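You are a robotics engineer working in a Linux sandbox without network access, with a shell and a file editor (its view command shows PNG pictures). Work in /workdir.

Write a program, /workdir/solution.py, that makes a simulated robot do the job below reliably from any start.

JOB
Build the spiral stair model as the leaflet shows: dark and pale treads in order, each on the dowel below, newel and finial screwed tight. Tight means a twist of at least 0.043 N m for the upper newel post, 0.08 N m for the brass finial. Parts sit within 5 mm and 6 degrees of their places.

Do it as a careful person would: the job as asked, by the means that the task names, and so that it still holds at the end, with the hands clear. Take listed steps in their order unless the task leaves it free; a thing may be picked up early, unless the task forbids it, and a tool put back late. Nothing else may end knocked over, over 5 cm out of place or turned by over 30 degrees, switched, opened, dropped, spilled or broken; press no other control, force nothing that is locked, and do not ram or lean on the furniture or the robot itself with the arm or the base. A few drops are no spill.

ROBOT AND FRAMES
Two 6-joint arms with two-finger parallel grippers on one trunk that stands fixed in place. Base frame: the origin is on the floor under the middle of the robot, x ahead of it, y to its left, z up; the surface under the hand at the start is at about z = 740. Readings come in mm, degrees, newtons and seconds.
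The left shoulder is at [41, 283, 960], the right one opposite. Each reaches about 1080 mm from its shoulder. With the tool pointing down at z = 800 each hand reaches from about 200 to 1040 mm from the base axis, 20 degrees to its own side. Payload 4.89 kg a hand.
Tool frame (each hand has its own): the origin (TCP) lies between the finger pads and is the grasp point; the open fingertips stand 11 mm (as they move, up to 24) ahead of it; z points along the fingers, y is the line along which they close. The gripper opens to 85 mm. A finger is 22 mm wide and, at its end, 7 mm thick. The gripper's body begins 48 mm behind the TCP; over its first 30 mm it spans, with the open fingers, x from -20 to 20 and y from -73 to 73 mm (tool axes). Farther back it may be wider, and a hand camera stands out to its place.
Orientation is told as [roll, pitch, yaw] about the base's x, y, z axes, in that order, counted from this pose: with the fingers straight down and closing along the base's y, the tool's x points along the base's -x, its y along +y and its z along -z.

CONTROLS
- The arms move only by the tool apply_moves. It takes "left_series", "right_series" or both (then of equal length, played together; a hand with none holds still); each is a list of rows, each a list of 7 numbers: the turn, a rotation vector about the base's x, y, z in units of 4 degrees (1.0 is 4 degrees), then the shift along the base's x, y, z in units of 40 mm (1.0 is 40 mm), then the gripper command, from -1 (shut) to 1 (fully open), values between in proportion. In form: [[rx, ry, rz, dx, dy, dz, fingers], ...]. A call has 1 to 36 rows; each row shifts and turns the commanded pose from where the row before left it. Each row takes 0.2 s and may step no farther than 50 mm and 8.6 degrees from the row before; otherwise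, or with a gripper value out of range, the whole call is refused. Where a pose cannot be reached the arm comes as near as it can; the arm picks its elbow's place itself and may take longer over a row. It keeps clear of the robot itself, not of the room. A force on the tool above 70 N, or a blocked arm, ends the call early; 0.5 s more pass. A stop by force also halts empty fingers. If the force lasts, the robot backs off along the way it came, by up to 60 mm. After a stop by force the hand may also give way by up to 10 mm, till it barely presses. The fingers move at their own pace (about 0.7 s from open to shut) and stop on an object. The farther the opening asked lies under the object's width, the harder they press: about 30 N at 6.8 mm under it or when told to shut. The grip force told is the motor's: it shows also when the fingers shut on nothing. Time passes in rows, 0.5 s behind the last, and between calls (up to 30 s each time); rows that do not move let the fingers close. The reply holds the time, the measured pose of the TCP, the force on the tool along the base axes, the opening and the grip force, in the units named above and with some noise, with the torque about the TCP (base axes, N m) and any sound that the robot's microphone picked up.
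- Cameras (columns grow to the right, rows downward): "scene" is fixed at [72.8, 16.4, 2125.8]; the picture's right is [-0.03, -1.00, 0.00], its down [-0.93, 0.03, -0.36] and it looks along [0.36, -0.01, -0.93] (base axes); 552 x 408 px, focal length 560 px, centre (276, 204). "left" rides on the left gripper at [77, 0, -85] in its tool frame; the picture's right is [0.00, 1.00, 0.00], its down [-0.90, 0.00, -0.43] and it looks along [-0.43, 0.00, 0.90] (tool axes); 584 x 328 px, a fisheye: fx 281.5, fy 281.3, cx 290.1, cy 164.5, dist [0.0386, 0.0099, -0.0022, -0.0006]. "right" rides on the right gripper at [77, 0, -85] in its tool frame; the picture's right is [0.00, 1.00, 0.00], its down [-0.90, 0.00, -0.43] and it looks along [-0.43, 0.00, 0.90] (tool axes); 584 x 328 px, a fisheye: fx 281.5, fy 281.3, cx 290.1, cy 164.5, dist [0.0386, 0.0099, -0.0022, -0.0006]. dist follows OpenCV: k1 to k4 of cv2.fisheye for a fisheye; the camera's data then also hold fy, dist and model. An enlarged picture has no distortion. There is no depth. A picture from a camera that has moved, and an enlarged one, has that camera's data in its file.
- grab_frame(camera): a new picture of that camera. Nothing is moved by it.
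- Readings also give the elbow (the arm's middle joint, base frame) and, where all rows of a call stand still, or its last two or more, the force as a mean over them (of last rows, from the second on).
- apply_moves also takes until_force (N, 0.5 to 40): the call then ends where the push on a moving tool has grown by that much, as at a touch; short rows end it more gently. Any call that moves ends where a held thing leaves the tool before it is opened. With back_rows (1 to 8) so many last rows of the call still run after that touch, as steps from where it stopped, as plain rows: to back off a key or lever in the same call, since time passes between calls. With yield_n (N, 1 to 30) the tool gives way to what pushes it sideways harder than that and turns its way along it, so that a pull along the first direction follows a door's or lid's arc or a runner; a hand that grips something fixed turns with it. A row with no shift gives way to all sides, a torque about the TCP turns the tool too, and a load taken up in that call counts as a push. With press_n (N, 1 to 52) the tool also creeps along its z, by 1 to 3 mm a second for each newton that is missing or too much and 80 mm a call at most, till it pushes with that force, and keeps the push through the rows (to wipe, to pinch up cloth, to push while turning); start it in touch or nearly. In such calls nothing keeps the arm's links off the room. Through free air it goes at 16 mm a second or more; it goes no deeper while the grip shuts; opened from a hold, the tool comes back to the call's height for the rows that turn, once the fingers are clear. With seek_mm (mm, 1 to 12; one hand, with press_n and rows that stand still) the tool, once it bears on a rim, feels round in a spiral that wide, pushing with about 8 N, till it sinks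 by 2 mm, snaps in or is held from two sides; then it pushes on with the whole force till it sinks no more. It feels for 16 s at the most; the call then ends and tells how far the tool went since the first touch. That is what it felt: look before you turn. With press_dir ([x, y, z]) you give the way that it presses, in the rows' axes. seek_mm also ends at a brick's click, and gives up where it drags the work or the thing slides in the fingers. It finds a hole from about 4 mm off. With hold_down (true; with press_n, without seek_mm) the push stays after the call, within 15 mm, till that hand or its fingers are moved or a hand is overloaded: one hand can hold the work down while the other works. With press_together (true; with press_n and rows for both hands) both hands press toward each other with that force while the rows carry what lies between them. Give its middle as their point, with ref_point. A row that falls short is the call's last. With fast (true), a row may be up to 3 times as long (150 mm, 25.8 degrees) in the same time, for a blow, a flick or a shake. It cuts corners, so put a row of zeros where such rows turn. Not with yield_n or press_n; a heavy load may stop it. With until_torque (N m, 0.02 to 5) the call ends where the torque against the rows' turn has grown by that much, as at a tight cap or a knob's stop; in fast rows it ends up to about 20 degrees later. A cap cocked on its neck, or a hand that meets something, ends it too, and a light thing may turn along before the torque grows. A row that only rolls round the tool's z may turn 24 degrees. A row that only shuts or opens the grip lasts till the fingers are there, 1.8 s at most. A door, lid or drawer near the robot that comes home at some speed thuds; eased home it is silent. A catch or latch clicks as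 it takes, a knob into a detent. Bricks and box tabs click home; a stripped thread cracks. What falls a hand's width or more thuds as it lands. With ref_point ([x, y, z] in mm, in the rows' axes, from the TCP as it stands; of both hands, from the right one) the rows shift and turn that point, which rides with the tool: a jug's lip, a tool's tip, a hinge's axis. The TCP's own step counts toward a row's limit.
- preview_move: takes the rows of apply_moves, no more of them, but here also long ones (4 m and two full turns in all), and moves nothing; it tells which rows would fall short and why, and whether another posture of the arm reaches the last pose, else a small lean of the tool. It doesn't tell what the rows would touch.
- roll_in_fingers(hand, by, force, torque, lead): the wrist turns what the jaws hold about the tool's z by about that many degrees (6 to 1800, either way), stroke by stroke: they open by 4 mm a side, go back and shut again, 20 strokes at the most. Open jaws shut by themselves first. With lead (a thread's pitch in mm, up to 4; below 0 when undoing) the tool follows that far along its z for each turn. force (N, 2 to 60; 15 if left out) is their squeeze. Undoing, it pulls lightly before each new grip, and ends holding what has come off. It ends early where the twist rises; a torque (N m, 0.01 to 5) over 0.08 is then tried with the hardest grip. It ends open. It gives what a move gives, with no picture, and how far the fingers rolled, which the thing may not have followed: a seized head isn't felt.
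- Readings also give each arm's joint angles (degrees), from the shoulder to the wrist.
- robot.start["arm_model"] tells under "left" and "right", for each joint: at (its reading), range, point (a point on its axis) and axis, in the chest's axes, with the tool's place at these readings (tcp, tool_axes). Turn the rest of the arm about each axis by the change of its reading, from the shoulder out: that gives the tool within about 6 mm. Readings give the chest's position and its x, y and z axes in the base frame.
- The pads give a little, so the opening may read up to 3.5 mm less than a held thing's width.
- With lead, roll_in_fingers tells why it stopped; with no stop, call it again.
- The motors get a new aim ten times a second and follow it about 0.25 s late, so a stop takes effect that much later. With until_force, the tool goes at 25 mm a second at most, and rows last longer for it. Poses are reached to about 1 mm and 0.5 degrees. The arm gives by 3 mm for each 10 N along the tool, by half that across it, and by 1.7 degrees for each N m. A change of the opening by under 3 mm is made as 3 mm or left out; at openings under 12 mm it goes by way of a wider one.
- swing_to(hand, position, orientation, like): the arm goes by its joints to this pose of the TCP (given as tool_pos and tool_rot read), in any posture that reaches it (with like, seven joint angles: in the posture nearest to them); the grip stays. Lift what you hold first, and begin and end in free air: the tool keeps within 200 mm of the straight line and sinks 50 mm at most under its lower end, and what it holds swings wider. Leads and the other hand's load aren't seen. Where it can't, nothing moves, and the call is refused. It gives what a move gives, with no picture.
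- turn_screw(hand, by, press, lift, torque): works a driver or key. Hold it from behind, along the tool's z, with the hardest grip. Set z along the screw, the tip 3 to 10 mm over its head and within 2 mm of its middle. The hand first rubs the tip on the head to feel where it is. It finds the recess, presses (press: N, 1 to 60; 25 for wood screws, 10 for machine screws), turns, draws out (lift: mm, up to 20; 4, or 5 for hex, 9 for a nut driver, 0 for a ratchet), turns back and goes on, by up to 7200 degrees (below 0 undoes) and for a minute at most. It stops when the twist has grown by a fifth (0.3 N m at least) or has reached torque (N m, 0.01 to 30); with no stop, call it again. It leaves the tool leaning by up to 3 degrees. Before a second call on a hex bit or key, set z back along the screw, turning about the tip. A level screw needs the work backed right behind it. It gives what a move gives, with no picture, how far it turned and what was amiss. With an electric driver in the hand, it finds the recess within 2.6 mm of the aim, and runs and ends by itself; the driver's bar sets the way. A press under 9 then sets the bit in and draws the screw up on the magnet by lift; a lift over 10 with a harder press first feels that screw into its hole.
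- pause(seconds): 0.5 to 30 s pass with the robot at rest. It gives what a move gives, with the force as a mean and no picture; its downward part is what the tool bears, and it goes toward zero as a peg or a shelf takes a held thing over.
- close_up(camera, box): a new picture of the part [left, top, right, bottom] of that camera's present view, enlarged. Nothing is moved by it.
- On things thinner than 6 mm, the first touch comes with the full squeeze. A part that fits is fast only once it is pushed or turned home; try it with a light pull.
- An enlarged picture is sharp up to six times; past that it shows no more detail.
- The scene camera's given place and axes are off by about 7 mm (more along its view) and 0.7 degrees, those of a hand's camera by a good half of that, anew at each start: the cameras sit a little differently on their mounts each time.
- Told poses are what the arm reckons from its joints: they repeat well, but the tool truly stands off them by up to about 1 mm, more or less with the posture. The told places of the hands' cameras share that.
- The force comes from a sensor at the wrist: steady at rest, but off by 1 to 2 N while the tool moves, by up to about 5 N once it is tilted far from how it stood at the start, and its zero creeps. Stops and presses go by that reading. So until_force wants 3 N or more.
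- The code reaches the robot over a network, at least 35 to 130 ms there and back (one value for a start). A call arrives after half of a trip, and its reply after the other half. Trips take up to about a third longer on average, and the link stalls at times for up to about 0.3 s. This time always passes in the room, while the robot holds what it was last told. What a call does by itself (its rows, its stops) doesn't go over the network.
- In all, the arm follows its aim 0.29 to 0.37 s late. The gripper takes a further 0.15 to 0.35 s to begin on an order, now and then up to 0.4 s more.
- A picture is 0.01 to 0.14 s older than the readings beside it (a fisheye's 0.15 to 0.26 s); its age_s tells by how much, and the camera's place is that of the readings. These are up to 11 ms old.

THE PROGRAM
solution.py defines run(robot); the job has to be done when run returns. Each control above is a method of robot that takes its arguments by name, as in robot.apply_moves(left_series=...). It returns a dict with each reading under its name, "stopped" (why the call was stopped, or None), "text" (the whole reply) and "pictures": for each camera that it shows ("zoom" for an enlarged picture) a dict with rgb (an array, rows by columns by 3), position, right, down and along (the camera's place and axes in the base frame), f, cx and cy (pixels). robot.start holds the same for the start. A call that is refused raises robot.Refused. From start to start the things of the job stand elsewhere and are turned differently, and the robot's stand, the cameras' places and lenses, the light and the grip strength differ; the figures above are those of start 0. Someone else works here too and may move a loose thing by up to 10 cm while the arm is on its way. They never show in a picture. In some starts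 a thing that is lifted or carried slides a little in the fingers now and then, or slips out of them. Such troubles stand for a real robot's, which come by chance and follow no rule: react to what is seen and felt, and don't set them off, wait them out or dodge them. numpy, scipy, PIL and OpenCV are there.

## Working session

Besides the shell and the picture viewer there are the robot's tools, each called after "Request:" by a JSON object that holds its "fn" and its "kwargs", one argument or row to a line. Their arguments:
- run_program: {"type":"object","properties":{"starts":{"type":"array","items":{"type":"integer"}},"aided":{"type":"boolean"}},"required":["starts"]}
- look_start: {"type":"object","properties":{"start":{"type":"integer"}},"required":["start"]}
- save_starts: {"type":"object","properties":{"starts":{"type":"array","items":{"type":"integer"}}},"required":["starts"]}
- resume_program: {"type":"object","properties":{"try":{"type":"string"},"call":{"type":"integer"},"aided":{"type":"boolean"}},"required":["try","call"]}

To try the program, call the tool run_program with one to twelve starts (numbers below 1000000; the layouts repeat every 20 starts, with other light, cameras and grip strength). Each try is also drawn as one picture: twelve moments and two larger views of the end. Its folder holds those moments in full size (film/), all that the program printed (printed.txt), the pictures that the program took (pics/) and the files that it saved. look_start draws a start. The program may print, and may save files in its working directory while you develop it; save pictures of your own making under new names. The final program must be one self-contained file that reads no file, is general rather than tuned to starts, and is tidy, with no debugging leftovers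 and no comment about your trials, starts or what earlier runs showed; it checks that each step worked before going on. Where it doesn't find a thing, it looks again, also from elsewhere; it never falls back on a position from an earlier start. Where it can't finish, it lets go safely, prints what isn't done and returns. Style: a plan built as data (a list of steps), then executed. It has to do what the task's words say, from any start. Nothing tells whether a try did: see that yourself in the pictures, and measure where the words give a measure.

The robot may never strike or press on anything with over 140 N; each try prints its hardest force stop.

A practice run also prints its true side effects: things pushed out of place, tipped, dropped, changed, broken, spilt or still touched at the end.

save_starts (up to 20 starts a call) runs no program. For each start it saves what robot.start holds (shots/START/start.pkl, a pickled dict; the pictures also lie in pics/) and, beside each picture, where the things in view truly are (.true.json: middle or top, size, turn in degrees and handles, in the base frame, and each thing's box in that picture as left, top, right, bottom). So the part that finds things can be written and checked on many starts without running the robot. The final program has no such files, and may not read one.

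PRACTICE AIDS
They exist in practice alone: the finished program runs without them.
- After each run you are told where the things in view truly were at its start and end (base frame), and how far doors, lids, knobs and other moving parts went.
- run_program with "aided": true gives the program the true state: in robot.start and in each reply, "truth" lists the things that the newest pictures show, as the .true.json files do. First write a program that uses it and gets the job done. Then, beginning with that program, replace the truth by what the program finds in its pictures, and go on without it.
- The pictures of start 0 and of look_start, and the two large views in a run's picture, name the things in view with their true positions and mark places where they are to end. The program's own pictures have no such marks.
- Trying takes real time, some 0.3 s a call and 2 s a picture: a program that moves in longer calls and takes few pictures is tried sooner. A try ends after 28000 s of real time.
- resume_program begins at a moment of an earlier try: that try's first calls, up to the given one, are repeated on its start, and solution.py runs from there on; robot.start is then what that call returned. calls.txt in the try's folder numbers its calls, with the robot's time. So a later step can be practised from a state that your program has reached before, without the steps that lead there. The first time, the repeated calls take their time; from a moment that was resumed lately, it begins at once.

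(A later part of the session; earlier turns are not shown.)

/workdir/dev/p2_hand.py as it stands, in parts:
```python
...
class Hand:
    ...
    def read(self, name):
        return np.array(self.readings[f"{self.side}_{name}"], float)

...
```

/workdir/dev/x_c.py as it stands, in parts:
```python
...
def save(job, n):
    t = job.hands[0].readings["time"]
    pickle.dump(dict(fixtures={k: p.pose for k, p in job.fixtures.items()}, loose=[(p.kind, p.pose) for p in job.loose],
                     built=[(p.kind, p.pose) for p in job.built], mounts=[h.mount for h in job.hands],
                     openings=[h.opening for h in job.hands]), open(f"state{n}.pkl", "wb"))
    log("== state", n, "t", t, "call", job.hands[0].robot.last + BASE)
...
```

```bash
cd /workdir; sed -n 1,420p solution.py
```

```text
"""Builds the spiral stair model with two arms and their hand cameras.

The program surveys the table, then works through PLAN. Each part is measured closely before it is taken, again in the
fingers beside the newel, and once more after it is let go. After any trouble it surveys the table anew and tries again.
Lengths are in mm, angles in degrees; a pose is a 4 x 4 matrix.
"""
from copy import copy
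from itertools import islice, product

import cv2
import numpy as np
from scipy.optimize import least_squares
from scipy.spatial.distance import cdist
from scipy.spatial.transform import Rotation

# The leaflet's steps from the bottom up; after each screwing the treads are brought back into line.
PLAN = [("stack", "dark"), ("stack", "pale"), ("stack", "pale"), ("stack", "pale"), ("stack", "dark"), ("stack", "pale"),
        ("screw", "post"), ("align", "stair"),
        ("stack", "pale"), ("stack", "pale"), ("stack", "dark"), ("stack", "pale"), ("stack", "pale"), ("stack", "pale"),
        ("stack", "landing"), ("stack", "collar"),
        ("screw", "finial"), ("align", "stair")]


# ---------------------------------------------------------------- frames

def unit(v):
    v = np.asarray(v, float)
    return v / (np.linalg.norm(v, axis=-1, keepdims=True) + 1e-12)


def wrap(angle):
    return (angle + 180.0) % 360.0 - 180.0


def turn(axis, angle):
    return Rotation.from_euler(axis, angle, degrees=True).as_matrix()


def frame(position=(0, 0, 0), axes=None):
    pose = np.eye(4)
    pose[:3, 3] = position
    if axes is not None:
        pose[:3, :3] = axes
    return pose


def level(position, yaw):
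    return frame(position, turn("z", yaw))


def nudge(six):
    """A small motion: shift in mm, then rotation vector in degrees."""
    return frame(six[:3], Rotation.from_rotvec(six[3:6], degrees=True).as_matrix())


def shifted(pose, by):
    return frame(by) @ pose


def raised(pose, by):
    return shifted(pose, (0, 0, by))


def at_height(pose, z):
    return raised(pose, z - pose[2, 3])


def backed(pose, by):
    """A tool pose drawn back upward, along the pads."""
    closing = pose[:3, 1]
    return shifted(pose, by * unit([0, 0, 1] - closing[2] * closing))


def carry(pose, points):
    return np.asarray(points, float) @ pose[:3, :3].T + pose[:3, 3]


def yaw_of(pose):
    return float(np.degrees(np.arctan2(pose[1, 0], pose[0, 0])))


def tilt_of(pose):
    return float(np.degrees(np.arccos(np.clip(pose[2, 2], -1, 1))))


def difference(a, b):
    """Distance and angle between two poses."""
    return np.linalg.norm(a[:3, 3] - b[:3, 3]), np.degrees(Rotation.from_matrix(a[:3, :3].T @ b[:3, :3]).magnitude())


def grid(*axes):
    return np.stack(np.meshgrid(*axes, indexing="ij"), -1).reshape(-1, len(axes))


def polar(radius, angle, z=0.0):
    a = np.radians(angle)
    return np.stack(np.broadcast_arrays(radius * np.cos(a), radius * np.sin(a), z), -1)


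inv = np.linalg.inv
DOWN = np.diag([-1.0, 1.0, -1.0])


def tool(position, yaw, lean=0.0):
    """Tool pose with the fingers down; a positive lean lifts the camera's side."""
    return frame(position, turn("z", yaw) @ turn("y", lean) @ DOWN)


# ---------------------------------------------------------------- pictures

class View:
    """A picture and the camera that took it; mount corrects the camera's told place."""

    def __init__(self, data, mount=None):
        self.rgb = np.asarray(data["rgb"], np.float32)[..., :3]
        axes = np.array([data["right"], data["down"], data["along"]], float).T
        self.told = frame(data["position"], Rotation.from_matrix(axes).as_matrix())
        self.pose = self.told if mount is None else self.told @ mount
        self.focal = np.array([data["f"], data.get("fy", data["f"])], float)
        self.centre = np.array([data["cx"], data["cy"]], float)
        self.fisheye = np.array(data["dist"], float) if data.get("model") == "fisheye" else None
        self.size = np.array(self.rgb.shape[1::-1])
        self.smooth = cv2.GaussianBlur(self.rgb, (0, 0), 0.8)
        self.hidden = np.zeros(self.rgb.shape[:2], np.uint8)
        if self.fisheye is None:
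            self.centre -= 0.5

    def project(self, points, pose=None):
        p = carry(inv(self.pose if pose is None else pose), points)
        if self.fisheye is None:
            return p[..., :2] / np.maximum(p[..., 2:], 1e-3) * self.focal + self.centre
        radius = np.linalg.norm(p[..., :2], axis=-1, keepdims=True) + 1e-9
        angle = np.minimum(np.arctan2(radius, p[..., 2:]), 1.5)
        bend = np.polyval(np.r_[self.fisheye[::-1], 1.0], angle * angle)
        return p[..., :2] / radius * angle * bend * self.focal + self.centre

    def inside(self, pixels, margin=2):
        return np.all((pixels >= margin) & (pixels <= self.size - 1 - margin), axis=-1)

    def without(self, bodies):
        """The same view, with the pixels that these clusters of points cover marked as unusable."""
        view = copy(self)
        view.hidden = self.hidden.copy()
        for points in bodies:
            cv2.fillConvexPoly(view.hidden, cv2.convexHull(np.int32(np.clip(self.project(points), -8000, 8000))), 1)
        return view

    def shows(self, points):
        pixels = self.project(points)
        return self.inside(pixels, 4) & (self.sample(pixels, self.hidden) == 0)

    def sample(self, pixels, image=None):
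        flat = np.asarray(pixels, np.float32).reshape(len(pixels), -1, 2)
        image = self.smooth if image is None else image
        out = cv2.remap(image, flat, None, cv2.INTER_LINEAR, borderMode=cv2.BORDER_REPLICATE)
        return out.reshape(np.shape(pixels)[:-1] + image.shape[2:])

    def scale(self, point):
        """Pixels for a millimetre at that point."""
        return self.focal[0] / np.linalg.norm(np.asarray(point) - self.pose[:3, 3])


# ---------------------------------------------------------------- models that are fitted to the edges in a picture

def along_polygon(corners, spacing):
    """Points on the sides of an anticlockwise polygon, with their directions."""
    points, directions = [], []
    for a, b in zip(corners, np.roll(corners, -1, axis=0)):
        count = max(1, int(round(np.linalg.norm(b - a) / spacing)))
        for share in (np.arange(count) + 0.5) / count:
            points.append(a + share * (b - a))
            directions.append(unit(b - a))
    return np.array(points), np.array(directions)


def along_circle(centre, radius, count, hole=False):
    angles = np.arange(count) * 360.0 / count
    return np.asarray(centre) + polar(radius, angles), polar(1.0, angles + (-90 if hole else 90))


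class Faces:
    """Flat faces, each as (normal, rims); seen from outside, a face lies to the left of its rims' directions."""

    tolerance, shrink = 0.25, 0.001

    def __init__(self, *faces):
        rims = [(points, directions, np.tile(normal, (len(points), 1))) for normal, rims in faces for points, directions in rims]
        self.points, self.directions, self.normals = (np.concatenate(part) for part in zip(*rims))

    def edges(self, view, pose):
        """Model points on the rims of the faces in view, and the outward direction of each in the picture."""
        def image(points):
            return view.project(carry(pose, points))

        facing = np.sum(unit(carry(inv(pose), view.pose[:3, 3]) - self.points) * self.normals, axis=1) > 0.3
        points, directions = self.points[facing], self.directions[facing]
        normal = unit(image(points + 0.1 * directions) - image(points))[:, ::-1] * [1, -1]
        outward = image(points + 0.1 * np.cross(directions, self.normals[facing])) - image(points)
        return points, normal * np.sign(np.sum(outward * normal, axis=1))[:, None]

    @staticmethod
    def cue(colour):
        """How much each place across an edge looks like the first end of the face's colour."""
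        face = colour[:, :4].mean(axis=1, keepdims=True)
        away = np.linalg.norm(colour - face, axis=2) / (np.linalg.norm(face, axis=2) + 20)
        before = np.maximum.accumulate(np.pad(away, ((0, 0), (6, 0)))[:, :-10], axis=1)
        return (away[:, 4:] - away[:, :-4]) / (1 + (before / 0.12) ** 2)


class Turned:
    """A brass part turned about z, known by its silhouette. profile: (radius, z) pairs going up; span: the z range to use."""

    tolerance, shrink = 0.4, 0.2

    def __init__(self, profile, span=(-1e3, 1e3)):
        self.profile = np.array([(0, profile[0][1])] + list(profile) + [(0, profile[-1][1])], float)
        self.normals = unit(np.diff(self.profile, axis=0))[:, ::-1] * [1, -1]
        self.rings = polar(self.profile[:, :1], np.arange(0, 360, 7.5), self.profile[:, 1:])
        self.span = span

    def contour(self, eye):
        """Points where the lines of sight from the eye graze the surface."""
        points = []
        for k, (a, b, (out, up)) in enumerate(zip(self.profile, self.profile[1:], self.normals)):
            if out > 0.01:
                radius, z = np.linspace(a, b, int(np.linalg.norm(b - a) / 1.2) + 3)[1:-1].T
                cosine = (radius + up / out * (z - eye[2])) / (np.hypot(*eye[:2]) + 1e-6)
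                for side in (1, -1):
                    angle = np.arctan2(eye[1], eye[0]) + side * np.arccos(np.clip(cosine, -1, 1))
                    points.append(polar(radius, np.degrees(angle), z)[np.abs(cosine) < 1])
            if k:
                ring = self.rings[k]
                facing = [np.sum((n[0] * unit(ring * [1, 1, 0]) + [0, 0, n[1]]) * (eye - ring), axis=1) > 0
                          for n in self.normals[k - 1:k + 1]]
                points.append(ring[facing[0] != facing[1]][::int(np.ceil(9 / a[0]))])
        points = np.concatenate(points)
        return points[(points[:, 2] >= self.span[0]) & (points[:, 2] <= self.span[1])]

    def mask(self, view, pose):
        mask = np.zeros(view.rgb.shape[:2], np.uint8)
        rings = np.clip(view.project(carry(pose, self.rings)), -4000, 4000)
        for a, b in zip(rings, rings[1:]):
            cv2.fillConvexPoly(mask, cv2.convexHull(np.int32(np.round(16 * np.r_[a, b]))), 1, cv2.LINE_8, 4)
        return mask.astype(np.float32)

    def edges(self, view, pose):
        soft = cv2.GaussianBlur(self.mask(view, pose), (0, 0), 1.5)
        points = self.contour(carry(inv(pose), view.pose[:3, 3]))
        pixels = view.project(carry(pose, points))
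        keep = view.inside(pixels) & (view.sample(pixels, soft) < 0.8)
        if not keep.any():
            return np.zeros((0, 3)), np.zeros((0, 2))
        slope = [view.sample(pixels[keep] - d, soft) - view.sample(pixels[keep] + d, soft) for d in np.eye(2)]
        return points[keep], unit(np.stack(slope, -1))

    @staticmethod
    def cue(colour):
        """Brass has less blue in it than anything round it."""
        blue = (colour[..., 2] + 3) / (colour[..., 1] + 8)
        return 0.4 * (blue[:, 4:] - blue[:, :-4]) * (np.minimum.accumulate(blue, axis=1)[:, :-4] < 0.72)


def match_edges(view, model, pose, reach):
    """Look across each model edge, up to reach mm. Returns (points, pixels, normals) and how many were in view."""
    points, normal = model.edges(view, pose)
    if not len(points):
        return (points, normal, normal), 0
    pixels = view.project(carry(pose, points))
    span = int(np.clip(reach * view.scale(pose[:3, 3]), 2, 45)) + 3
    offsets = np.arange(-span, span + 0.1, 0.5)
    line = pixels[:, None] + offsets[:, None] * normal[:, None]
    tangent = normal[:, None, ::-1] * [1, -1]
    colour = np.mean([view.sample(line + k * tangent) for k in (-2.4, -1.2, 0, 1.2, 2.4)], axis=0)
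    cue = model.cue(colour)
    change = np.linalg.norm(colour[:, 4:] - colour[:, :-4], axis=2)
    rows, last = np.arange(len(points)), cue.shape[1] - 2
    best = np.clip(cue.argmax(axis=1), 1, last)
    for _ in range(4):
        best = np.clip(best - 1 + np.argmax([change[rows, best + k] for k in (-1, 0, 1)], axis=0), 1, last)
    a, b, c = (change[rows, best + k] for k in (-1, 0, 1))
    offset = offsets[best + 2] + 0.5 * np.clip(0.5 * (a - c) / np.minimum(a - 2 * b + c, -1e-9), -1, 1)
    seen = view.inside(line[:, 0]) & view.inside(line[:, -1]) & view.shows(carry(pose, points))
    good = seen & (cue.max(axis=1) > 0.02) & (best > 1) & (best < last)
    return (points[good], (pixels + offset[:, None] * normal)[good], normal[good]), int(seen.sum())


def misses(view, matches, pose, camera=None):
    """How far, in mm, the model's edges lie from the matched ones."""
    points, pixels, normal = matches
    return np.sum((view.project(carry(pose, points), camera) - pixels) * normal, axis=1) / view.scale(pose[:3, 3])


def fit_model(views, model, pose, slack, reaches=(3.0, 1.5, 0.7, 0.5)):
    """Refine a part's pose. slack: how far it may be off (3 x mm, 3 x degrees) in its own axes.

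    Returns the pose and the share of the model's edges that the pictures confirm.
    """
    start, six, share, slack = pose, np.zeros(7), 0.0, np.r_[slack, model.shrink]
    pixel = 1 / views[0].scale(pose[:3, 3])
    for reach in reaches:
        matches, seen = zip(*(match_edges(view, model, pose, reach) for view in views))
        if sum(len(m[0]) for m in matches) < 12:
            return start, 0.0

        def errors(x):
            return np.concatenate([misses(view, m, start @ nudge(x)) for view, m in zip(views, matches)]) - x[6]

        grain = max(0.15 * reach, 0.35 * pixel)
        six = least_squares(lambda x: np.r_[errors(x) / np.sqrt(grain ** 2 + errors(x) ** 2 / 2), x / slack], six,
                            x_scale=np.minimum(slack, 1.0), max_nfev=15, ftol=1e-4).x
        pose = start @ nudge(six)
        share = np.sum(np.abs(errors(six)) < max(model.tolerance, pixel)) / max(sum(seen), 36)
    return pose, float(share)


# ---------------------------------------------------------------- the kit (mm, degrees)

SHADES = ("pale", "dark")
TABLE = 740.0
THICK = 16.0
PLINTH_TOP, STAND_TOP = TABLE + 24.0, TABLE + 22.0
LOWER_SHOULDER = PLINTH_TOP + 106.0
POST_LENGTH = 116.0
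UPPER_SHOULDER = LOWER_SHOULDER + POST_LENGTH
LOWER_STUD, STUD = 13.0, 11.0
COLLAR_HEIGHT = 12.0
COLLAR_TOP = PLINTH_TOP + 13 * THICK + COLLAR_HEIGHT
FINIAL_RADIUS = 11.2
STEP_ANGLE = 24.0
HOLE = polar(42.0, -STEP_ANGLE / 2)
DOWEL = polar(42.0, STEP_ANGLE / 2)
DOWEL_HEIGHT = 7.0
DROOP = {"pale": 1.0, "dark": 1.0, "landing": 2.0}

TREAD = np.r_[polar(92.0, np.linspace(-13, 13, 5)), polar(16.0, np.arange(90, 271, 22.5))]
LANDING = np.r_[[[115, -16, 0], [115, 38, 0], [12, 38, 0]], polar(16.0, np.arange(112.5, 271, 22.5))]
HANDRAIL = grid([34, 117], [28, 41], [33, 46])
PLINTH = polar(95 * np.sqrt(2), np.arange(45, 360, 90))
STAND = polar(22 * np.sqrt(2), np.arange(45, 360, 90))
LEAFLET_WIDTH, LEAFLET_DEPTH, LEAFLET_HEIGHT = 430.0, 155.0, 270.0
POST_PROFILE = [(6, -POST_LENGTH), (6, -1.2), (5.2, 0), (3, 0), (3, STUD - 1.5), (2, STUD)]
FINIAL_PROFILE = [(10.8, 0), (10.8, 13), (5.8, 16.2), (10.5, 21.1), (11.5, 26.2), (8.2, 32), (2.2, 35.3)]

UP = np.array([0, 0, 1.0])
BORES = [along_circle((0, 0, 0), 6.23, 32, True), along_circle(HOLE, 3.0, 16, True)]


def top_face(outline):
    return UP, [along_polygon(outline, 2.0)] + BORES


def all_faces(outline):
    """Top, underside and walls of a tread or landing."""
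    faces = [top_face(outline), (-UP, [(points - THICK * UP, -directions) for points, directions in top_face(outline)[1]])]
    for a, b in zip(outline, np.roll(outline, -1, axis=0)):
        points, directions = along_polygon(np.array([b, a, a - THICK * UP, b - THICK * UP]), 2.0)
        sharp = (directions[:, 2] == 0) | ((points[:, 0] > 85) & (np.linalg.norm(b - a) > 20))
        faces.append((np.cross(unit(b - a), UP), [(points[sharp], directions[sharp])]))
    return faces


OUTLINES = {"pale": TREAD, "dark": TREAD, "landing": LANDING}
SOLIDS = {kind: Faces(*all_faces(outline)) for kind, outline in OUTLINES.items()}
MODELS = {kind: Faces(top_face(outline)) for kind, outline in OUTLINES.items()}
MODELS.update(plinth=Faces((UP, [along_polygon(PLINTH, 5.0)])), stand=Faces((UP, [along_polygon(STAND, 2.0)])),
              collar=Faces((UP, [along_circle((0, 0, 0), 13.0, 64), along_circle((0, 0, 0), 6.2, 32, True)])),
              post=Turned(POST_PROFILE), finial=Turned(FINIAL_PROFILE))


def slab(outline, bottom):
    """Points all over a flat part whose top is at z = 0."""
    rim, directions = along_polygon(outline, 4.0)
    top = grid(*(np.arange(low, high, 8.0) for low, high in zip(outline.min(0)[:2], outline.max(0)[:2])), [0])
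    within = (np.cross(directions, top[:, None] - rim)[..., 2] > 3).all(axis=1)
    return np.concatenate([outline, rim, rim + [0, 0, bottom], top[within], top[within][::2] + [0, 0, bottom]])


def rod(radius, bottom, top):
    return polar(radius, np.arange(0, 360, 45), np.linspace(bottom, top, int((top - bottom) / 5) + 2)[:, None]).reshape(-1, 3)


def leaflet_body():
    y, s = grid(np.linspace(-0.5, 0.5, 45) * (LEAFLET_WIDTH + 20), np.linspace(0, 2, 50)).T
    return np.c_[s * LEAFLET_DEPTH, y, (1 - abs(1 - s)) * LEAFLET_HEIGHT]


TREAD_BODY = np.r_[slab(TREAD, -THICK), [DOWEL + [0, 0, DOWEL_HEIGHT]]]
BODIES = {"pale": TREAD_BODY, "dark": TREAD_BODY,
          "landing": np.r_[slab(LANDING, -THICK), grid(np.linspace(38, 113, 16), [34.5], np.linspace(6, 42, 7))],
          "collar": rod(13, -COLLAR_HEIGHT, 0), "post": np.r_[rod(6, -POST_LENGTH, 0), rod(3, 0, STUD)],
          "finial": rod(FINIAL_RADIUS, 0, 35.5),
          "plinth": np.r_[slab(PLINTH, TABLE - PLINTH_TOP), rod(6, 0, 106), rod(3, 106, 106 + LOWER_STUD)],
          "brass": rod(17, 0, 22), "wood": rod(30, 0, 45), "unknown": rod(30, 0, 45),
          "stand": slab(STAND, TABLE - STAND_TOP), "leaflet": leaflet_body()}
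DEPTH = {kind: -body[:, 2].min() for kind, body in BODIES.items()}


class Part:
    def __init__(self, kind, pose):
        self.kind, self.pose = kind, pose

    def body(self):
        return carry(self.pose, BODIES[self.kind])

    def middle(self):
        body = self.body()
        return (body.max(0) + body.min(0)) / 2

    def upright(self):
        return tilt_of(self.pose) < 20

    def astray(self):
        """Whether this is a tread or landing that does not lie flat on the table."""
        return self.kind in OUTLINES and (tilt_of(self.pose) > 3 or self.pose[2, 3] > TABLE + THICK + 3)


def handrails(parts):
    return [carry(part.pose, HANDRAIL) for part in parts if part.kind == "landing"]
```

```bash
cd /workdir; python3 - <<'E'
import glob
from PIL import Image, ImageDraw
ims=[]
for s in range(174,186):
    z=sorted(glob.glob(f'runs/032_start{s}/pics/*_zoom.png'))
    print(s,z[-3:], Image.open(f'runs/032_start{s}/film.png').size)
    im=Image.open(z[-1]).convert('RGB').resize((400,400))
    ImageDraw.Draw(im).text((5,5),str(s),fill=(255,0,0))
    ims.append(im)
M=Image.new('RGB',(1600,1200))
for i,im in enumerate(ims): M.paste(im,((i%4)*400,(i//4)*400))
M.save('dev/end032.png')
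E
```

```text
174 ['runs/032_start174/pics/721_zoom.png', 'runs/032_start174/pics/723_zoom.png', 'runs/032_start174/pics/730_zoom.png'] (1280, 1000)
175 ['runs/032_start175/pics/866_zoom.png', 'runs/032_start175/pics/869_zoom.png', 'runs/032_start175/pics/876_zoom.png'] (1280, 1000)
176 ['runs/032_start176/pics/632_zoom.png', 'runs/032_start176/pics/634_zoom.png', 'runs/032_start176/pics/641_zoom.png'] (1280, 1000)
177 ['runs/032_start177/pics/666_zoom.png', 'runs/032_start177/pics/668_zoom.png', 'runs/032_start177/pics/675_zoom.png'] (1280, 1000)
178 ['runs/032_start178/pics/722_zoom.png', 'runs/032_start178/pics/724_zoom.png', 'runs/032_start178/pics/726_zoom.png'] (1280, 1000)
179 ['runs/032_start179/pics/636_zoom.png', 'runs/032_start179/pics/639_zoom.png', 'runs/032_start179/pics/649_zoom.png'] (1280, 1000)
180 ['runs/032_start180/pics/781_zoom.png', 'runs/032_start180/pics/783_zoom.png', 'runs/032_start180/pics/790_zoom.png'] (1280, 1000)
181 ['runs/032_start181/pics/622_zoom.png', 'runs/032_start181/pics/625_zoom.png', 'runs/032_start181/pics/632_zoom.png'] (1280, 1000)
182 ['runs/032_start182/pics/627_zoom.png', 'runs/032_start182/pics/630_zoom.png', 'runs/032_start182/pics/632_zoom.png'] (1280, 1000)
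183 ['runs/032_start183/pics/781_zoom.png', 'runs/032_start183/pics/783_zoom.png', 'runs/032_start183/pics/786_zoom.png'] (1280, 1000)
184 ['runs/032_start184/pics/634_zoom.png', 'runs/032_start184/pics/636_zoom.png', 'runs/032_start184/pics/644_zoom.png'] (1280, 1000)
185 ['runs/032_start185/pics/698_zoom.png', 'runs/032_start185/pics/701_zoom.png', 'runs/032_start185/pics/708_zoom.png'] (1280, 1000)
```

View /workdir/runs/032_start180/film.png

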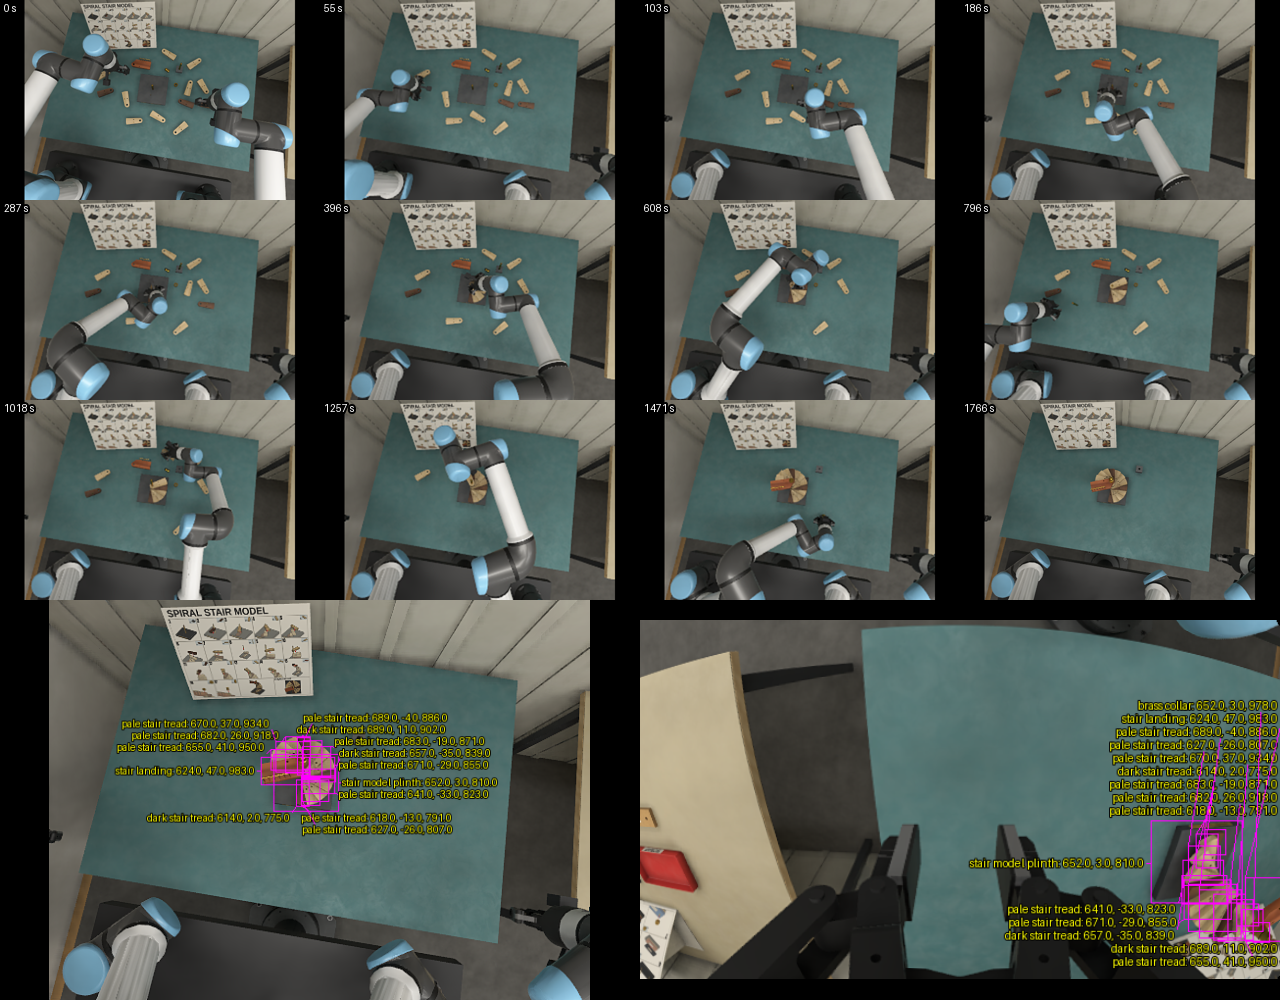

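View /workdir/dev/end032.png

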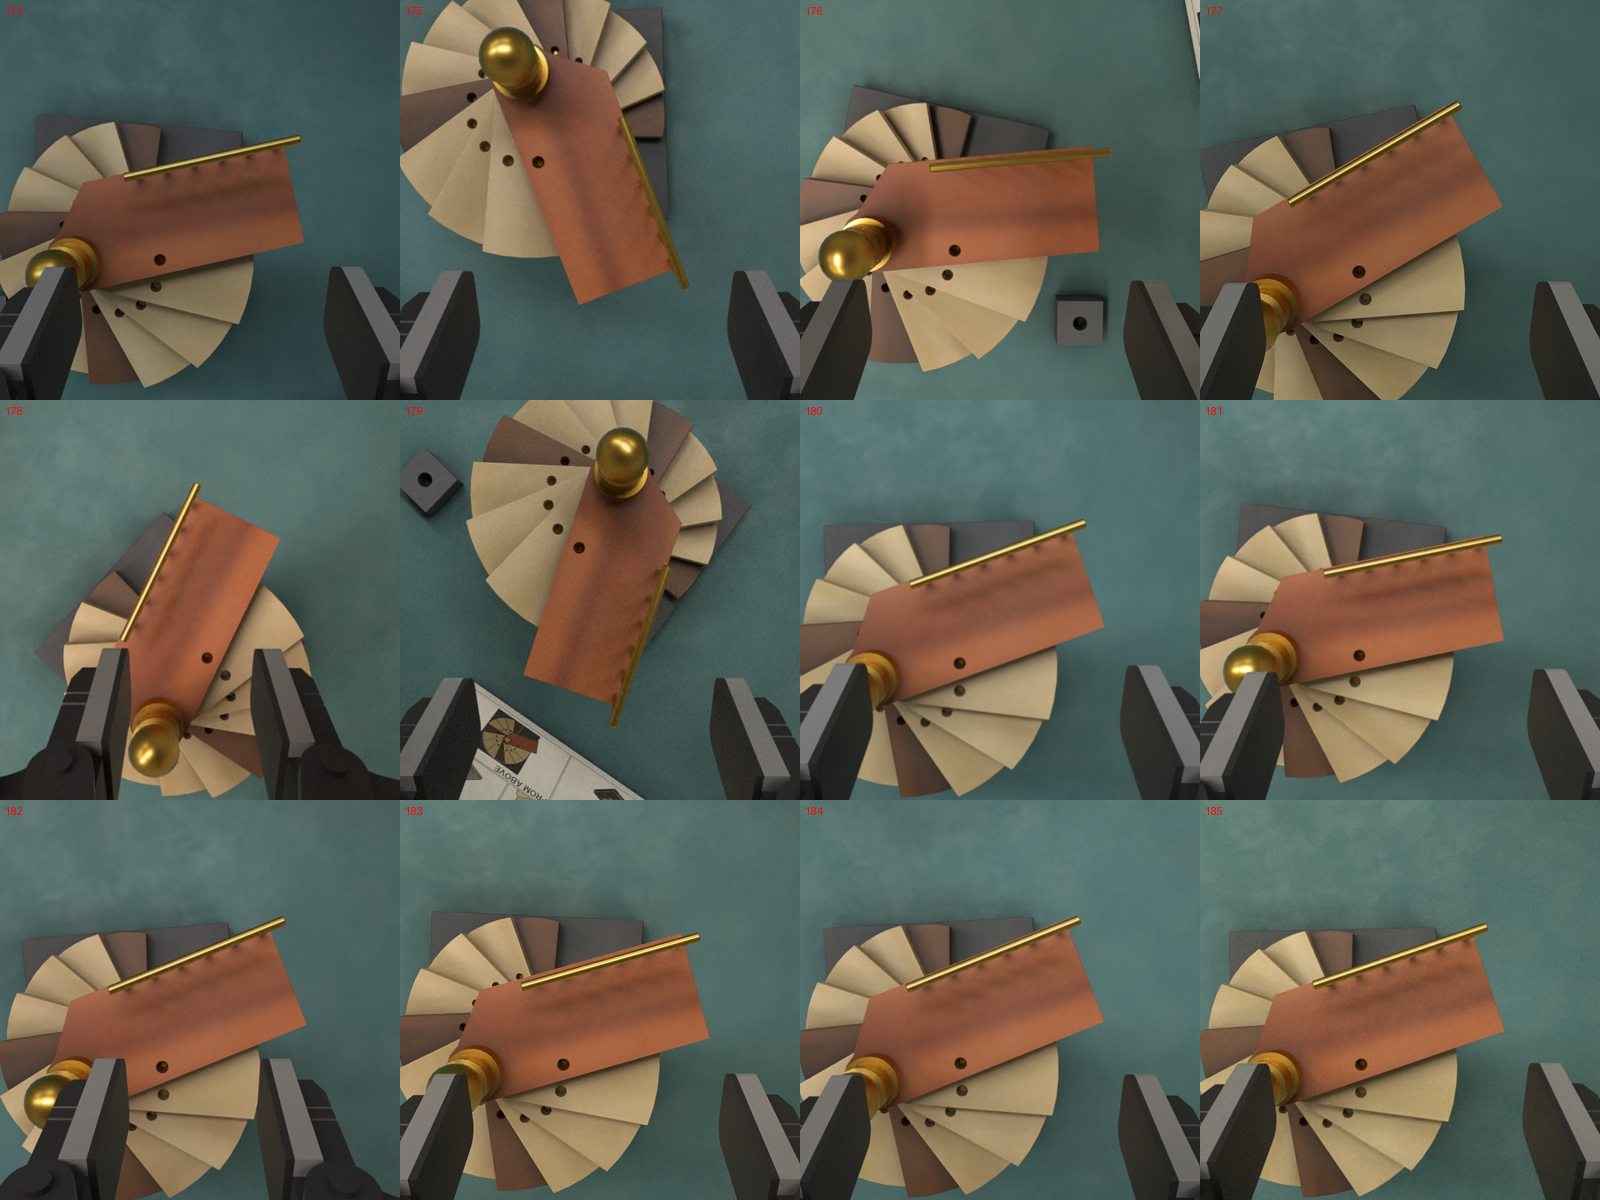

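```bash
cd /workdir; sed -n 1330,1790p solution.py
```

```text
                self.loose[number] = self.identify_wood(thing) or Part("unknown", thing.pose)
            elif thing.kind == "brass" and kind in DIAMETER and self.missing([kind]) > 0:
                self.loose[number] = self.identify_brass(thing) or thing
        if self.missing(OUTLINES) <= 0:
            self.loose = [part for part in self.loose if part.kind not in ("wood", "unknown")]

    def measure_post(self, post):
        """Measure a standing post from two sides. False if it is not there."""
        middle = carry(post.pose, rod(14, -POST_LENGTH + 20, STUD))
        views = [self.look(middle, 260, (-15, 0), [yaw + by for by in (0, 30, -30, 180)]) for yaw in (-45, 45)]
        seen, share = fit_near(views, post, 6, (6, 6, 2.5, 3, 3, 0.01), Turned(POST_PROFILE, (-90, STUD)))
        post.pose = seen.pose
        return share > 0.5

    def inspect(self, hand, part):
        """Measure a part closely, from where the hand stands."""
        view = hand.zoom(part.body(), 1.3)
        flat = part.kind in OUTLINES
        seen, share = fit_near([view], part, 5 if flat else 3, slack_of(part), SOLIDS[part.kind] if part.astray() else None)
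        other = part.kind in SHADES and (shade_of(view, seen.pose) != part.kind or (part.upright() and lacks_dowel(view, seen.pose)))
        if other or share < (0.65 if flat and not part.astray() else enough(part.kind)):
            self.doubted.append(part.middle())
            raise Trouble(f"the {part.kind} part is not where it was")
        if part.kind != "post" or not part.upright():
            part.pose = seen.pose

    # ---- taking and putting

    @staticmethod
    def can_hold(hand, pose, grip, points, rises=(0, HOVER)):
        """Whether the hand can hold a part that has this pose, and come and go from above."""
        poses = [backed(pose @ grip.pose, rise) for rise in rises]
        return all(hand.arm.reaches(pose, 4.0) and hand.clearance(pose, points, grip.opening) > 2.5 for pose in poses)

    def free_spots(self, kind, points):
        """Middles of empty patches of the table where a part may be put down."""
        reach = np.ptp(BODIES[kind][:, :2], axis=0).max() / 2 + 35
        spots = sorted(grid(np.arange(400, 841, 55), np.arange(-440, 441, 55)), key=lambda xy: np.hypot(xy[0] - 520, abs(xy[1]) - 230))
        return [xy for xy in spots if np.linalg.norm(points[:, :2] - xy, axis=1).min() > reach]

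    def pick(self, hand, part, grip):
        hand.jaws(grip.opening)
        self.travel(hand, backed(part.pose @ grip.pose, HOVER + 15 * (part.kind == "post" and part.upright())))
        self.inspect(hand, part)
        goal = part.pose @ grip.pose
        if hand.move(backed(goal, HOVER - 5), backed(goal, 12), step=5, until_force=8) or hand.move(goal, step=2.5, until_force=6):
            hand.move(backed(hand.pose, HOVER), step=10)
            self.doubted.append(part.middle())
            raise Trouble(f"the fingers met something at the {part.kind} part")
        hand.settle(goal, 0.8)
        hand.jaws(0)
        hand.held, hand.hold = part, inv(hand.pose) @ part.pose
        self.loose.remove(part)
        if abs(hand.gap - grip.width) > min(4, grip.width / 2):
            self.let_go(hand, grip.opening)
            raise Trouble(f"the {part.kind} part is not in the fingers")

    @staticmethod
    def let_go(hand, opening):
        hand.jaws(opening)
        hand.held = hand.hold = None
        hand.move(backed(hand.pose, HOVER), step=12)

    def put_down(self, hand, pose):
        part, width = Part(hand.held.kind, pose), hand.gap
        goal = pose @ inv(hand.hold)
        self.travel(hand, raised(goal, HOVER))
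        zero = hand.feel()
        if hand.sink(hand.height - HOVER + 8, zero, 5, 6):
            hand.sink(hand.height - 12, zero, 1.5, 4)
        self.let_go(hand, width + 11)
        self.loose.append(Part("wood", level([*part.middle()[:2], TABLE], 0)) if part.astray() else part)

    def push_clear(self, part):
        """Push a part a little way over the table with shut fingers, to where it has the most room."""
        body, points = part.body(), self.obstacles(part)
        for yaw in sorted(range(0, 360, 15), key=lambda yaw: -sum(cdist(body + polar(by, yaw), points).min() for by in (6, 25)))[:13]:
            way = level([*part.middle()[:2], TABLE + 3 + fingertip(0)], yaw)
            behind = carry(inv(way), body)[:, 0].min() - 18
            for aside, spin, hand in product((0, 10, -10), (0, 90, -90, 180), self.nearest_hands(part.middle())):
                start, middle, end = (way @ tool((behind + by, aside, 0), spin) for by in (0, 20, 40))
                poses = raised(start, HOVER), start, middle, end, raised(end, HOVER)
                if all(hand.arm.reaches(pose, 4.0) and hand.clearance(pose, points, 0) > 2.5 for pose in poses):
                    hand.jaws(0)
                    self.travel(hand, poses[0])
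                    if not hand.move(start, step=4, until_force=6):
                        hand.move(end, step=3, until_force=8)
                    hand.move(raised(hand.pose, HOVER), step=8)
                    return


# ---------------------------------------------------------------- the job

TORQUE = {"post": 0.09, "finial": 0.14}
THREAD = {"post": 4.0, "finial": 6.0}
PITCH = 1.0
TRIES = 8
STRADDLE_PLAY = 3.2
ASIDE = [(x, side * y, 0) for x, y in ((-36, 0), (-46, 0), (-20, 42), (-42, 22), (-20, 53), (0, 60)) for side in (1, -1)[:1 + bool(y)]]
AIMS = [np.zeros(3)] * 2 + list(polar(1.2, np.arange(0, 360, 90)))


class Job(Cell):
    """Carries out the plan's steps."""

    def __init__(self, robot):
        super().__init__(robot)
        self.tried, self.ready, self.troubles = [], False, (Trouble, robot.Refused, ValueError, cv2.error)

    def step(self, number):
        """Where a tread or the landing is to end; the lowest is number 0."""
        return self.footing @ level((0, 0, (number + 1) * THICK), number * STEP_ANGLE)

    def seats(self, kind):
        """Where the next part, of this kind, is to end; a round one may end at any yaw."""
        if kind in OUTLINES:
            return [self.step(sum(part.kind in OUTLINES for part in self.built))]
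        return [level((*self.plinth.pose[:2, 3], COLLAR_TOP if kind == "collar" else UPPER_SHOULDER), yaw) for yaw in ROUND_YAWS]

    def prepare(self, spots):
        for hand in self.hands:
            hand.move(at_height(hand.pose, LOOKOUT))
        survey = self.survey(spots)
        self.take_stock(survey)
        for hand in self.hands:
            self.calibrate(hand)
        self.take_stock(survey)
        if not self.measure_plinth():
            raise Trouble("the plinth is not where it was")
        self.ready = True
        self.make_way()

    # ---- choosing

    def takes(self, part, grips, points):
        for grip in grips:
            for hand in self.nearest_hands(part.middle()):
                failed = any(hand is other and max(difference(part.pose @ grip.pose, pose)) < 4 for other, pose in self.tried[-2:])
                if not failed and self.can_hold(hand, part.pose, grip, points):
                    yield hand, grip

    def sighting_pose(self, hand, kind, grip, seat, points):
        """A tool pose that has the held part beside the newel's tip and both in the camera's view, or None."""
        over = at_height(seat, self.tip() + DEPTH[kind] + 22)
        tip = rod(7.5, self.shoulder(), self.tip()) + [*seat[:2, 3], 0]
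        for aside in ASIDE:
            place = shifted(over, turn("z", yaw_of(over @ grip.pose)) @ aside)
            pose = place @ grip.pose
            if all(hand.arm.reaches(at, 2.0) and hand.clearance(at, points, grip.width) > 10 for at in (over @ grip.pose, pose)):
                if hand.would_see(pose, grip.width, tip, [Part(kind, place).body()]):
                    return pose
        return None

    def first_move(self, part, detours, points):
        """Hand, grip and goal of the first move that brings the part to its seat, by way of so many places on the table."""
        if not detours:
            for hand, grip in self.takes(part, fitting_grips(part), points):
                for seat in self.seats(part.kind):
                    lift = self.tip() + DEPTH[part.kind] - seat[2, 3]
                    if self.can_hold(hand, seat, grip, points, (0, lift / 2, lift)):
                        if self.sighting_pose(hand, part.kind, grip, seat, points) is not None:
                            return hand, grip, seat
            return None
        if detours == 2 and (part.upright() or part.kind in OUTLINES):
            return None
        takes = list(islice(self.takes(part, moving_grips(part), points), 4))
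        for xy, yaw in product(self.free_spots(part.kind, points)[:24] if takes else [], ROUND_YAWS):
            for hand, grip in takes:
                there = resting(part.kind, xy, yaw, grip.attitude if detours == 1 else LYING)
                if self.can_hold(hand, there.pose, grip, points):
                    if self.first_move(resting(part.kind, xy, yaw) if detours == 1 else there, detours - 1, points):
                        return hand, grip, there.pose
                    break
        return None

    def take(self, part, hand, grip):
        self.tried.append((hand, part.pose @ grip.pose))
        self.pick(hand, part, grip)

    def shift(self, part, hand, grip, goal):
        self.take(part, hand, grip)
        self.lift(hand)
        self.put_down(hand, goal)

    def make_way(self):
        """Move aside the parts that the growing stair would shut in."""
        for kind in ("collar", "finial"):
            self.identify(kind)
        steps = [kind for _, kind in PLAN if kind in OUTLINES]
        stair = np.concatenate([Part(kind, self.step(number)).body() for number, kind in enumerate(steps)])
        for part in [part for part in self.loose if part.kind in MODELS and part.kind != "post" and not part.astray()]:
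            points = self.obstacles(part)
            if not any(self.takes(part, moving_grips(part), np.r_[points, stair])):
                moves = (self.first_move(part, detours, points) for detours in (1, 2))
                move = next(filter(None, moves), None)
                if move:
                    self.shift(part, *move)

    def fetch(self, kind):
        """Take a part of this kind, a stray one first, in a grip that fits it on the newel. Returns hand, grip and seat."""
        for _ in range(5):
            self.identify(kind)
            parts = [part for part in self.loose if part.kind == kind]
            standing = kind == "post" and parts and parts[0].upright() and parts[0].pose[2, 3] < LOWER_SHOULDER
            if standing and not self.measure_post(parts[0]):
                self.loose.remove(parts[0])
                continue
            parts.sort(key=lambda part: np.linalg.norm(part.middle() - self.plinth.pose[:3, 3]))
            choices = sorted(product(parts, range(3)), key=lambda choice: (not choice[0].astray(), choice[1]))
            moves = ((part, detours, self.first_move(part, detours, self.obstacles(part))) for part, detours in choices)
            part, detours, move = next((found for found in moves if found[2]), (None, 0, None))
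            if move is None:
                break
            if not detours:
                self.take(part, *move[:2])
                return move
            self.shift(part, *move)
        self.tried = []
        for part in [part for part in self.loose if part.kind == kind and part.middle()[2] < TABLE + 30][:1]:
            if not any(self.takes(part, moving_grips(part), self.obstacles(part))):
                self.push_clear(part)
        raise Trouble(f"no {kind} part is to be had")

    # ---- fitting

    def over_newel(self, hand):
        return np.linalg.norm((hand.pose @ hand.hold - self.plinth.pose)[:2, 3]) < 10

    def lift(self, hand):
        """Lift the held part off the table, or off the newel."""
        if self.over_newel(hand):
            stopped = hand.move(raised(hand.pose, max(self.tip() + 15 - hand.height, 1)), step=4, until_force=12)
        else:
            stopped = hand.move(raised(hand.pose, HOVER), step=8)
        hand.check_hold()
        if stopped:
            raise Trouble(f"the {hand.held.kind} part could not be lifted")
        self.feared = []

    def sight(self, hand, grip, seat):
        """With the part held beside the newel's tip, measure both from the same place. Returns the corrected seat."""
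        kind = hand.held.kind
        newel = level((*self.plinth.pose[:2, 3], self.shoulder()), 0)
        pose = self.sighting_pose(hand, kind, grip, seat, self.obstacles())
        if pose is None:
            raise Trouble(f"the {kind} part cannot be brought to the newel in this grip")
        self.travel(hand, pose)
        held = Part(kind, hand.pose @ hand.hold)
        seen, share = fit_in_hand(hand.zoom(held.body()[BODIES[kind][:, 0] < 75], 1.3), held, hand.pose)
        by, sure = fit_newel(hand.zoom(carry(newel, rod(12, 0, STUD))), newel, self.tip() - self.shoulder())
        if share > 0.45:
            hand.hold = inv(hand.pose) @ seen.pose
        if share <= 0.45 or max(difference(inv(hand.hold), grip.pose)) > 7:
            raise Trouble(f"the {kind} part has shifted in the fingers")
        if sure < 0.42:
            raise Trouble("the newel is not where it was")
        self.plinth.pose = shifted(self.plinth.pose, by)
        return shifted(seat, by)

    def approach(self, hand, seat, z):
        """Bring the held part over the newel and its underside down to z. Returns the force on the free hand."""
        def with_underside_at(height):
            return at_height(seat, height + DEPTH[hand.held.kind]) @ inv(hand.hold)

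        above = with_underside_at(self.tip() + 4)
        self.feared = self.places_on_newel(hand.held.kind)
        hand.move(at_height(above, hand.pose[2, 3]), above, step=20)
        hand.settle(above)
        zero = hand.feel()
        hand.check_hold()
        if z < self.tip() and not hand.move(with_underside_at(z), step=2.5, until_force=6):
            hand.settle(with_underside_at(z))
        return zero

    def lower(self, hand, seat, zero):
        """Slide the held part down the newel and onto the dowel. False if it does not come down to its seat."""
        bottom, axis = seat[2, 3] - DEPTH[hand.held.kind], frame(seat[:3, 3])
        for twist in (2, -4, 6, -8, None):
            if hand.sink(bottom + DOWEL_HEIGHT + 2, zero, 4, 14):
                hand.sink(bottom - 3, zero, 1.5, 7)
            if twist is None or not bottom + 3 < hand.height < bottom + DOWEL_HEIGHT + 4:
                break
            hand.move(raised(hand.pose, 4), axis @ level((0, 0, 4), twist) @ inv(axis) @ hand.pose, step=4)
        return hand.height < bottom + 3

    def release(self, hand, grip, seat):
        """Let go of a part on the newel, and see that it sits in its place."""
        kind = hand.held.kind
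        self.let_go(hand, grip.opening)
        part = Part(kind, seat)
        seen, share = fit_on_newel(hand.zoom(part.body()[BODIES[kind][:, 2] > -50], 1.3), [part], self.shoulder())
        if share < enough(kind) or off_seat(seen, seat) > 4.5:
            raise Trouble(f"the {kind} part does not sit in its place")
        self.count_in(part)

    def count_in(self, part):
        self.built.append(Part(part.kind, inv(self.footing) @ part.pose))
        self.tried, self.feared = [], []

    def stack(self, kind):
        hand, grip, seat = self.fetch(kind)
        for aim in AIMS:
            self.lift(hand)
            seat = self.sight(hand, grip, seat)
            zero = self.approach(hand, shifted(seat, aim), self.shoulder() + 3)
            if hand.sink(self.shoulder() - 4, zero, 1.5, 7) and self.lower(hand, seat, zero):
                return self.release(hand, grip, seat)
        raise Trouble(f"the {kind} part does not go down to its seat")

    def set_on_stud(self, hand, grip, seat):
        """Lower the held part over the stud till its thread bears. Returns the corrected seat."""
        caught = self.shoulder() + THREAD[hand.held.kind] + 2.6
        for aim in AIMS:
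            self.lift(hand)
            seat = self.sight(hand, grip, seat)
            zero = self.approach(hand, shifted(seat, aim), self.tip())
            hand.sink(self.shoulder(), zero, 1.0, 5)
            if hand.height > caught:
                hand.seek()
            if hand.height < caught:
                return seat
        raise Trouble(f"the {hand.held.kind} part does not go on the stud")

    def screw(self, kind):
        """Roll the part home. Fingers that roll on past the thread's end are slipping: then squeeze harder and ask for less."""
        hand, grip, seat = self.fetch(kind)
        turns_left = 1.0
        if not self.over_newel(hand):
            seat, turns_left = self.set_on_stud(hand, grip, seat), THREAD[kind] / PITCH
        self.feared = self.places_on_newel(kind)
        for _ in range(12):
            squeeze, share = (15, 1.0) if turns_left > -0.4 else (40, 0.75)
            stopped = hand.roll(by=360, lead=PITCH, force=squeeze, torque=share * TORQUE[kind])
            hand.check_hold()
            turns_left -= hand.readings["fingers rolled"] / 360
            if "rose to the torque" in (stopped or "") and hand.readings["fingers rolled"] < 60 and turns_left <= 1:
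                return self.release(hand, grip, seat)
            hand.move(tool((*seat[:2, 3], hand.pose[2, 3]), yaw_of(hand.pose @ frame(axes=DOWN))), step=2)
        raise Trouble(f"the {kind} part does not come tight")

    def swing(self):
        """Turn the top step to its place between open fingers, by way of a little past it, which draws the lower ones along.

        False if it is out of reach.
        """
        top, side = self.top_step(), np.sign(self.twist)
        angles = np.array([self.twist, -self.twist / 3 - side * STRADDLE_PLAY, side * STRADDLE_PLAY, 0]) - self.twist
        for hand, grip in self.takes(top, straddling_grips(top.kind), self.obstacles()):
            start, *poses = [top.pose @ level((0, 0, 0), angle) @ grip.pose for angle in angles]
            if all(hand.arm.reaches(pose, 2.0) for pose in poses):
                hand.jaws(grip.opening)
                self.travel(hand, backed(start, HOVER))
                if not (hand.move(start, step=4, until_force=6) or hand.move(*poses, step=2, rest=2, until_force=8)):
                    self.twist = 0.0
                hand.move(backed(hand.pose, HOVER), step=8)
                return True
        return False

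    def align(self, _):
        """Bring the steps back into line where screwing has made them creep round."""
        self.measure_plinth()
        for swings_left in (2, 1, 0):
            if not self.measure_twist():
                raise Trouble("the top step is not where it was")
            if abs(self.twist) < 1.5 or not swings_left or not self.swing():
                break
        if abs(self.twist) > 4.5:
            raise Trouble("the steps do not come into line")

    # ---- second tries

    def places_on_newel(self, kind):
        seat = self.seats(kind)[0]
        return [Part(kind, at_height(seat, z)) for z in np.arange(seat[2, 3], self.tip() + DEPTH[kind] + 3, 5)]

    def unload(self, hand):
        """Put what the hand holds back where it was taken from; failing that, let go of it."""
        hand.feel()
        if hand.held and hand.gap > 2.5 and hand.opening == 0:
            try:
                if self.over_newel(hand):
                    self.lift(hand)
                self.put_down(hand, self.resting_place(hand))
            except self.troubles as trouble:
                print(trouble)
        if hand.held:
            self.let_go(hand, hand.gap + 11)
        if self.ready and np.linalg.norm((hand.pose - self.plinth.pose)[:2, 3]) < 60:
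            hand.move(raised(hand.pose, max(self.shoulder() + 55 - hand.pose[2, 3], 0)), step=12)

    def resting_place(self, hand):
        part, points = hand.held, self.obstacles()
        if not (part.kind == "post" and part.upright()) and np.linalg.norm((part.pose - self.plinth.pose)[:2, 3]) > 60:
            return part.pose
        for xy in self.free_spots(part.kind, points):
            for yaw in ROUND_YAWS:
                pose = resting(part.kind, xy, yaw).pose
                if all(hand.clearance(raised(pose, rise) @ inv(hand.hold), points, hand.gap + 11) > 2.5 for rise in (0, HOVER)):
                    return pose
        raise Trouble(f"there is no room to put the {part.kind} part down")

    def search_newel(self, kind):
        """See whether a part was left on the newel; it is either in its place or to be taken again."""
        places = self.feared = self.places_on_newel(kind)
        view = self.look(np.r_[places[0].body(), places[-1].body()], 260, (-5, 8, 22))
        yaws = (0, 7, -7) if kind in OUTLINES else (0,)
        guesses = [Part(kind, part.pose @ level((0, 0, 0), yaw)) for part in places for yaw in yaws]
        seen, share = fit_on_newel(view, guesses, self.shoulder())
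        self.feared = []
        if share > enough(kind) + 0.1 and seen.pose[2, 3] > places[0].pose[2, 3] - 5:
            self.loose = [part for part in self.loose if part.kind != "wood" and (part.kind != kind or kind in SHADES)]
            if kind not in TORQUE and off_seat(seen, places[0].pose) < 3.5:
                self.count_in(places[0])
            else:
                self.loose.append(seen)

    def recover(self, kind, spots):
        for hand in self.hands:
            self.unload(hand)
        self.take_stock(self.survey(spots))
        if self.built:
            self.measure_twist()
        elif not self.measure_plinth():
            raise Trouble("the plinth is not where it was")
        if self.feared:
            self.search_newel(kind)
        else:
            self.make_way()

    def do(self, action, kind):
        """Carry out one step; after each trouble, look at everything again and try anew."""
        done = len(self.built)
        for attempt in range(TRIES):
            try:
                spots = SURVEY + SURVEY_AGAIN * (attempt > 1)
                if not self.ready:
                    self.prepare(spots)
                elif attempt:
                    self.recover(kind, spots)
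                if len(self.built) == done:
                    getattr(self, action)(kind)
                return True
            except self.troubles as trouble:
                print(f"{trouble}; looking again")
        return False

    def finish(self):
        for hand in self.hands:
            try:
                self.unload(hand)
                self.park(hand)
            except self.troubles as trouble:
                print(trouble)


def run(robot):
    job, left = Job(robot), list(PLAN)
    while left and job.do(*left[0]):
        left.pop(0)
    job.finish()
    print("Not done: " + ", ".join(f"{action} ({kind})" for action, kind in left) if left else "The stair is built and screwed tight.")
```

```bash
cd /workdir; tail -32 runs/032_start180/calls.txt | cut -c1-220; python3 - <<'E'
import glob,re
from PIL import Image, ImageDraw
ims=[]
for s in range(174,186):
    calls=open(f'runs/032_start{s}/calls.txt').read().splitlines()
    rolls=[int(re.match(r'\s*(\d+)',l).group(1)) for l in calls if 'roll_in_fingers' in l]
    z=[p for p in sorted(glob.glob(f'runs/032_start{s}/pics/*_zoom.png')) if int(p.split('/')[-1].split('_')[0])>rolls[-1]]
    im=Image.open(z[0]).convert('RGB').resize((320,320))
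    ImageDraw.Draw(im).text((5,5),str(s)+' '+z[0].split('/')[-1],fill=(255,0,0))
    ims.append(im)
M=Image.new('RGB',(1280,960))
for i,im in enumerate(ims): M.paste(im,((i%4)*320,(i//4)*320))
M.save('dev/end032b.png')
E
```

```text
699 1521.0 s apply_moves
700 1549.3 s roll_in_fingers
701 1550.6 s apply_moves
702 1579.3 s roll_in_fingers
703 1580.8 s apply_moves
704 1609.8 s roll_in_fingers
705 1611.0 s apply_moves
706 1640.1 s roll_in_fingers
707 1641.4 s apply_moves
708 1670.0 s roll_in_fingers
709 1671.3 s apply_moves
710 1706.7 s roll_in_fingers
711 1707.9 s apply_moves
712 1720.0 s roll_in_fingers
713 1721.2 s apply_moves
714 1723.1 s apply_moves
715 1723.2 s close_up
716 1728.2 s apply_moves
717 1732.6 s apply_moves
718 1732.6 s close_up
719 1736.0 s apply_moves
720 1736.1 s close_up
721 1738.0 s apply_moves
722 1743.1 s apply_moves
723 1746.6 s apply_moves
724 1751.4 s apply_moves
725 1753.7 s apply_moves
726 1758.8 s apply_moves
727 1758.8 s close_up
728 1760.2 s apply_moves
729 1764.3 s apply_moves
730 1765.6 s apply_moves
```

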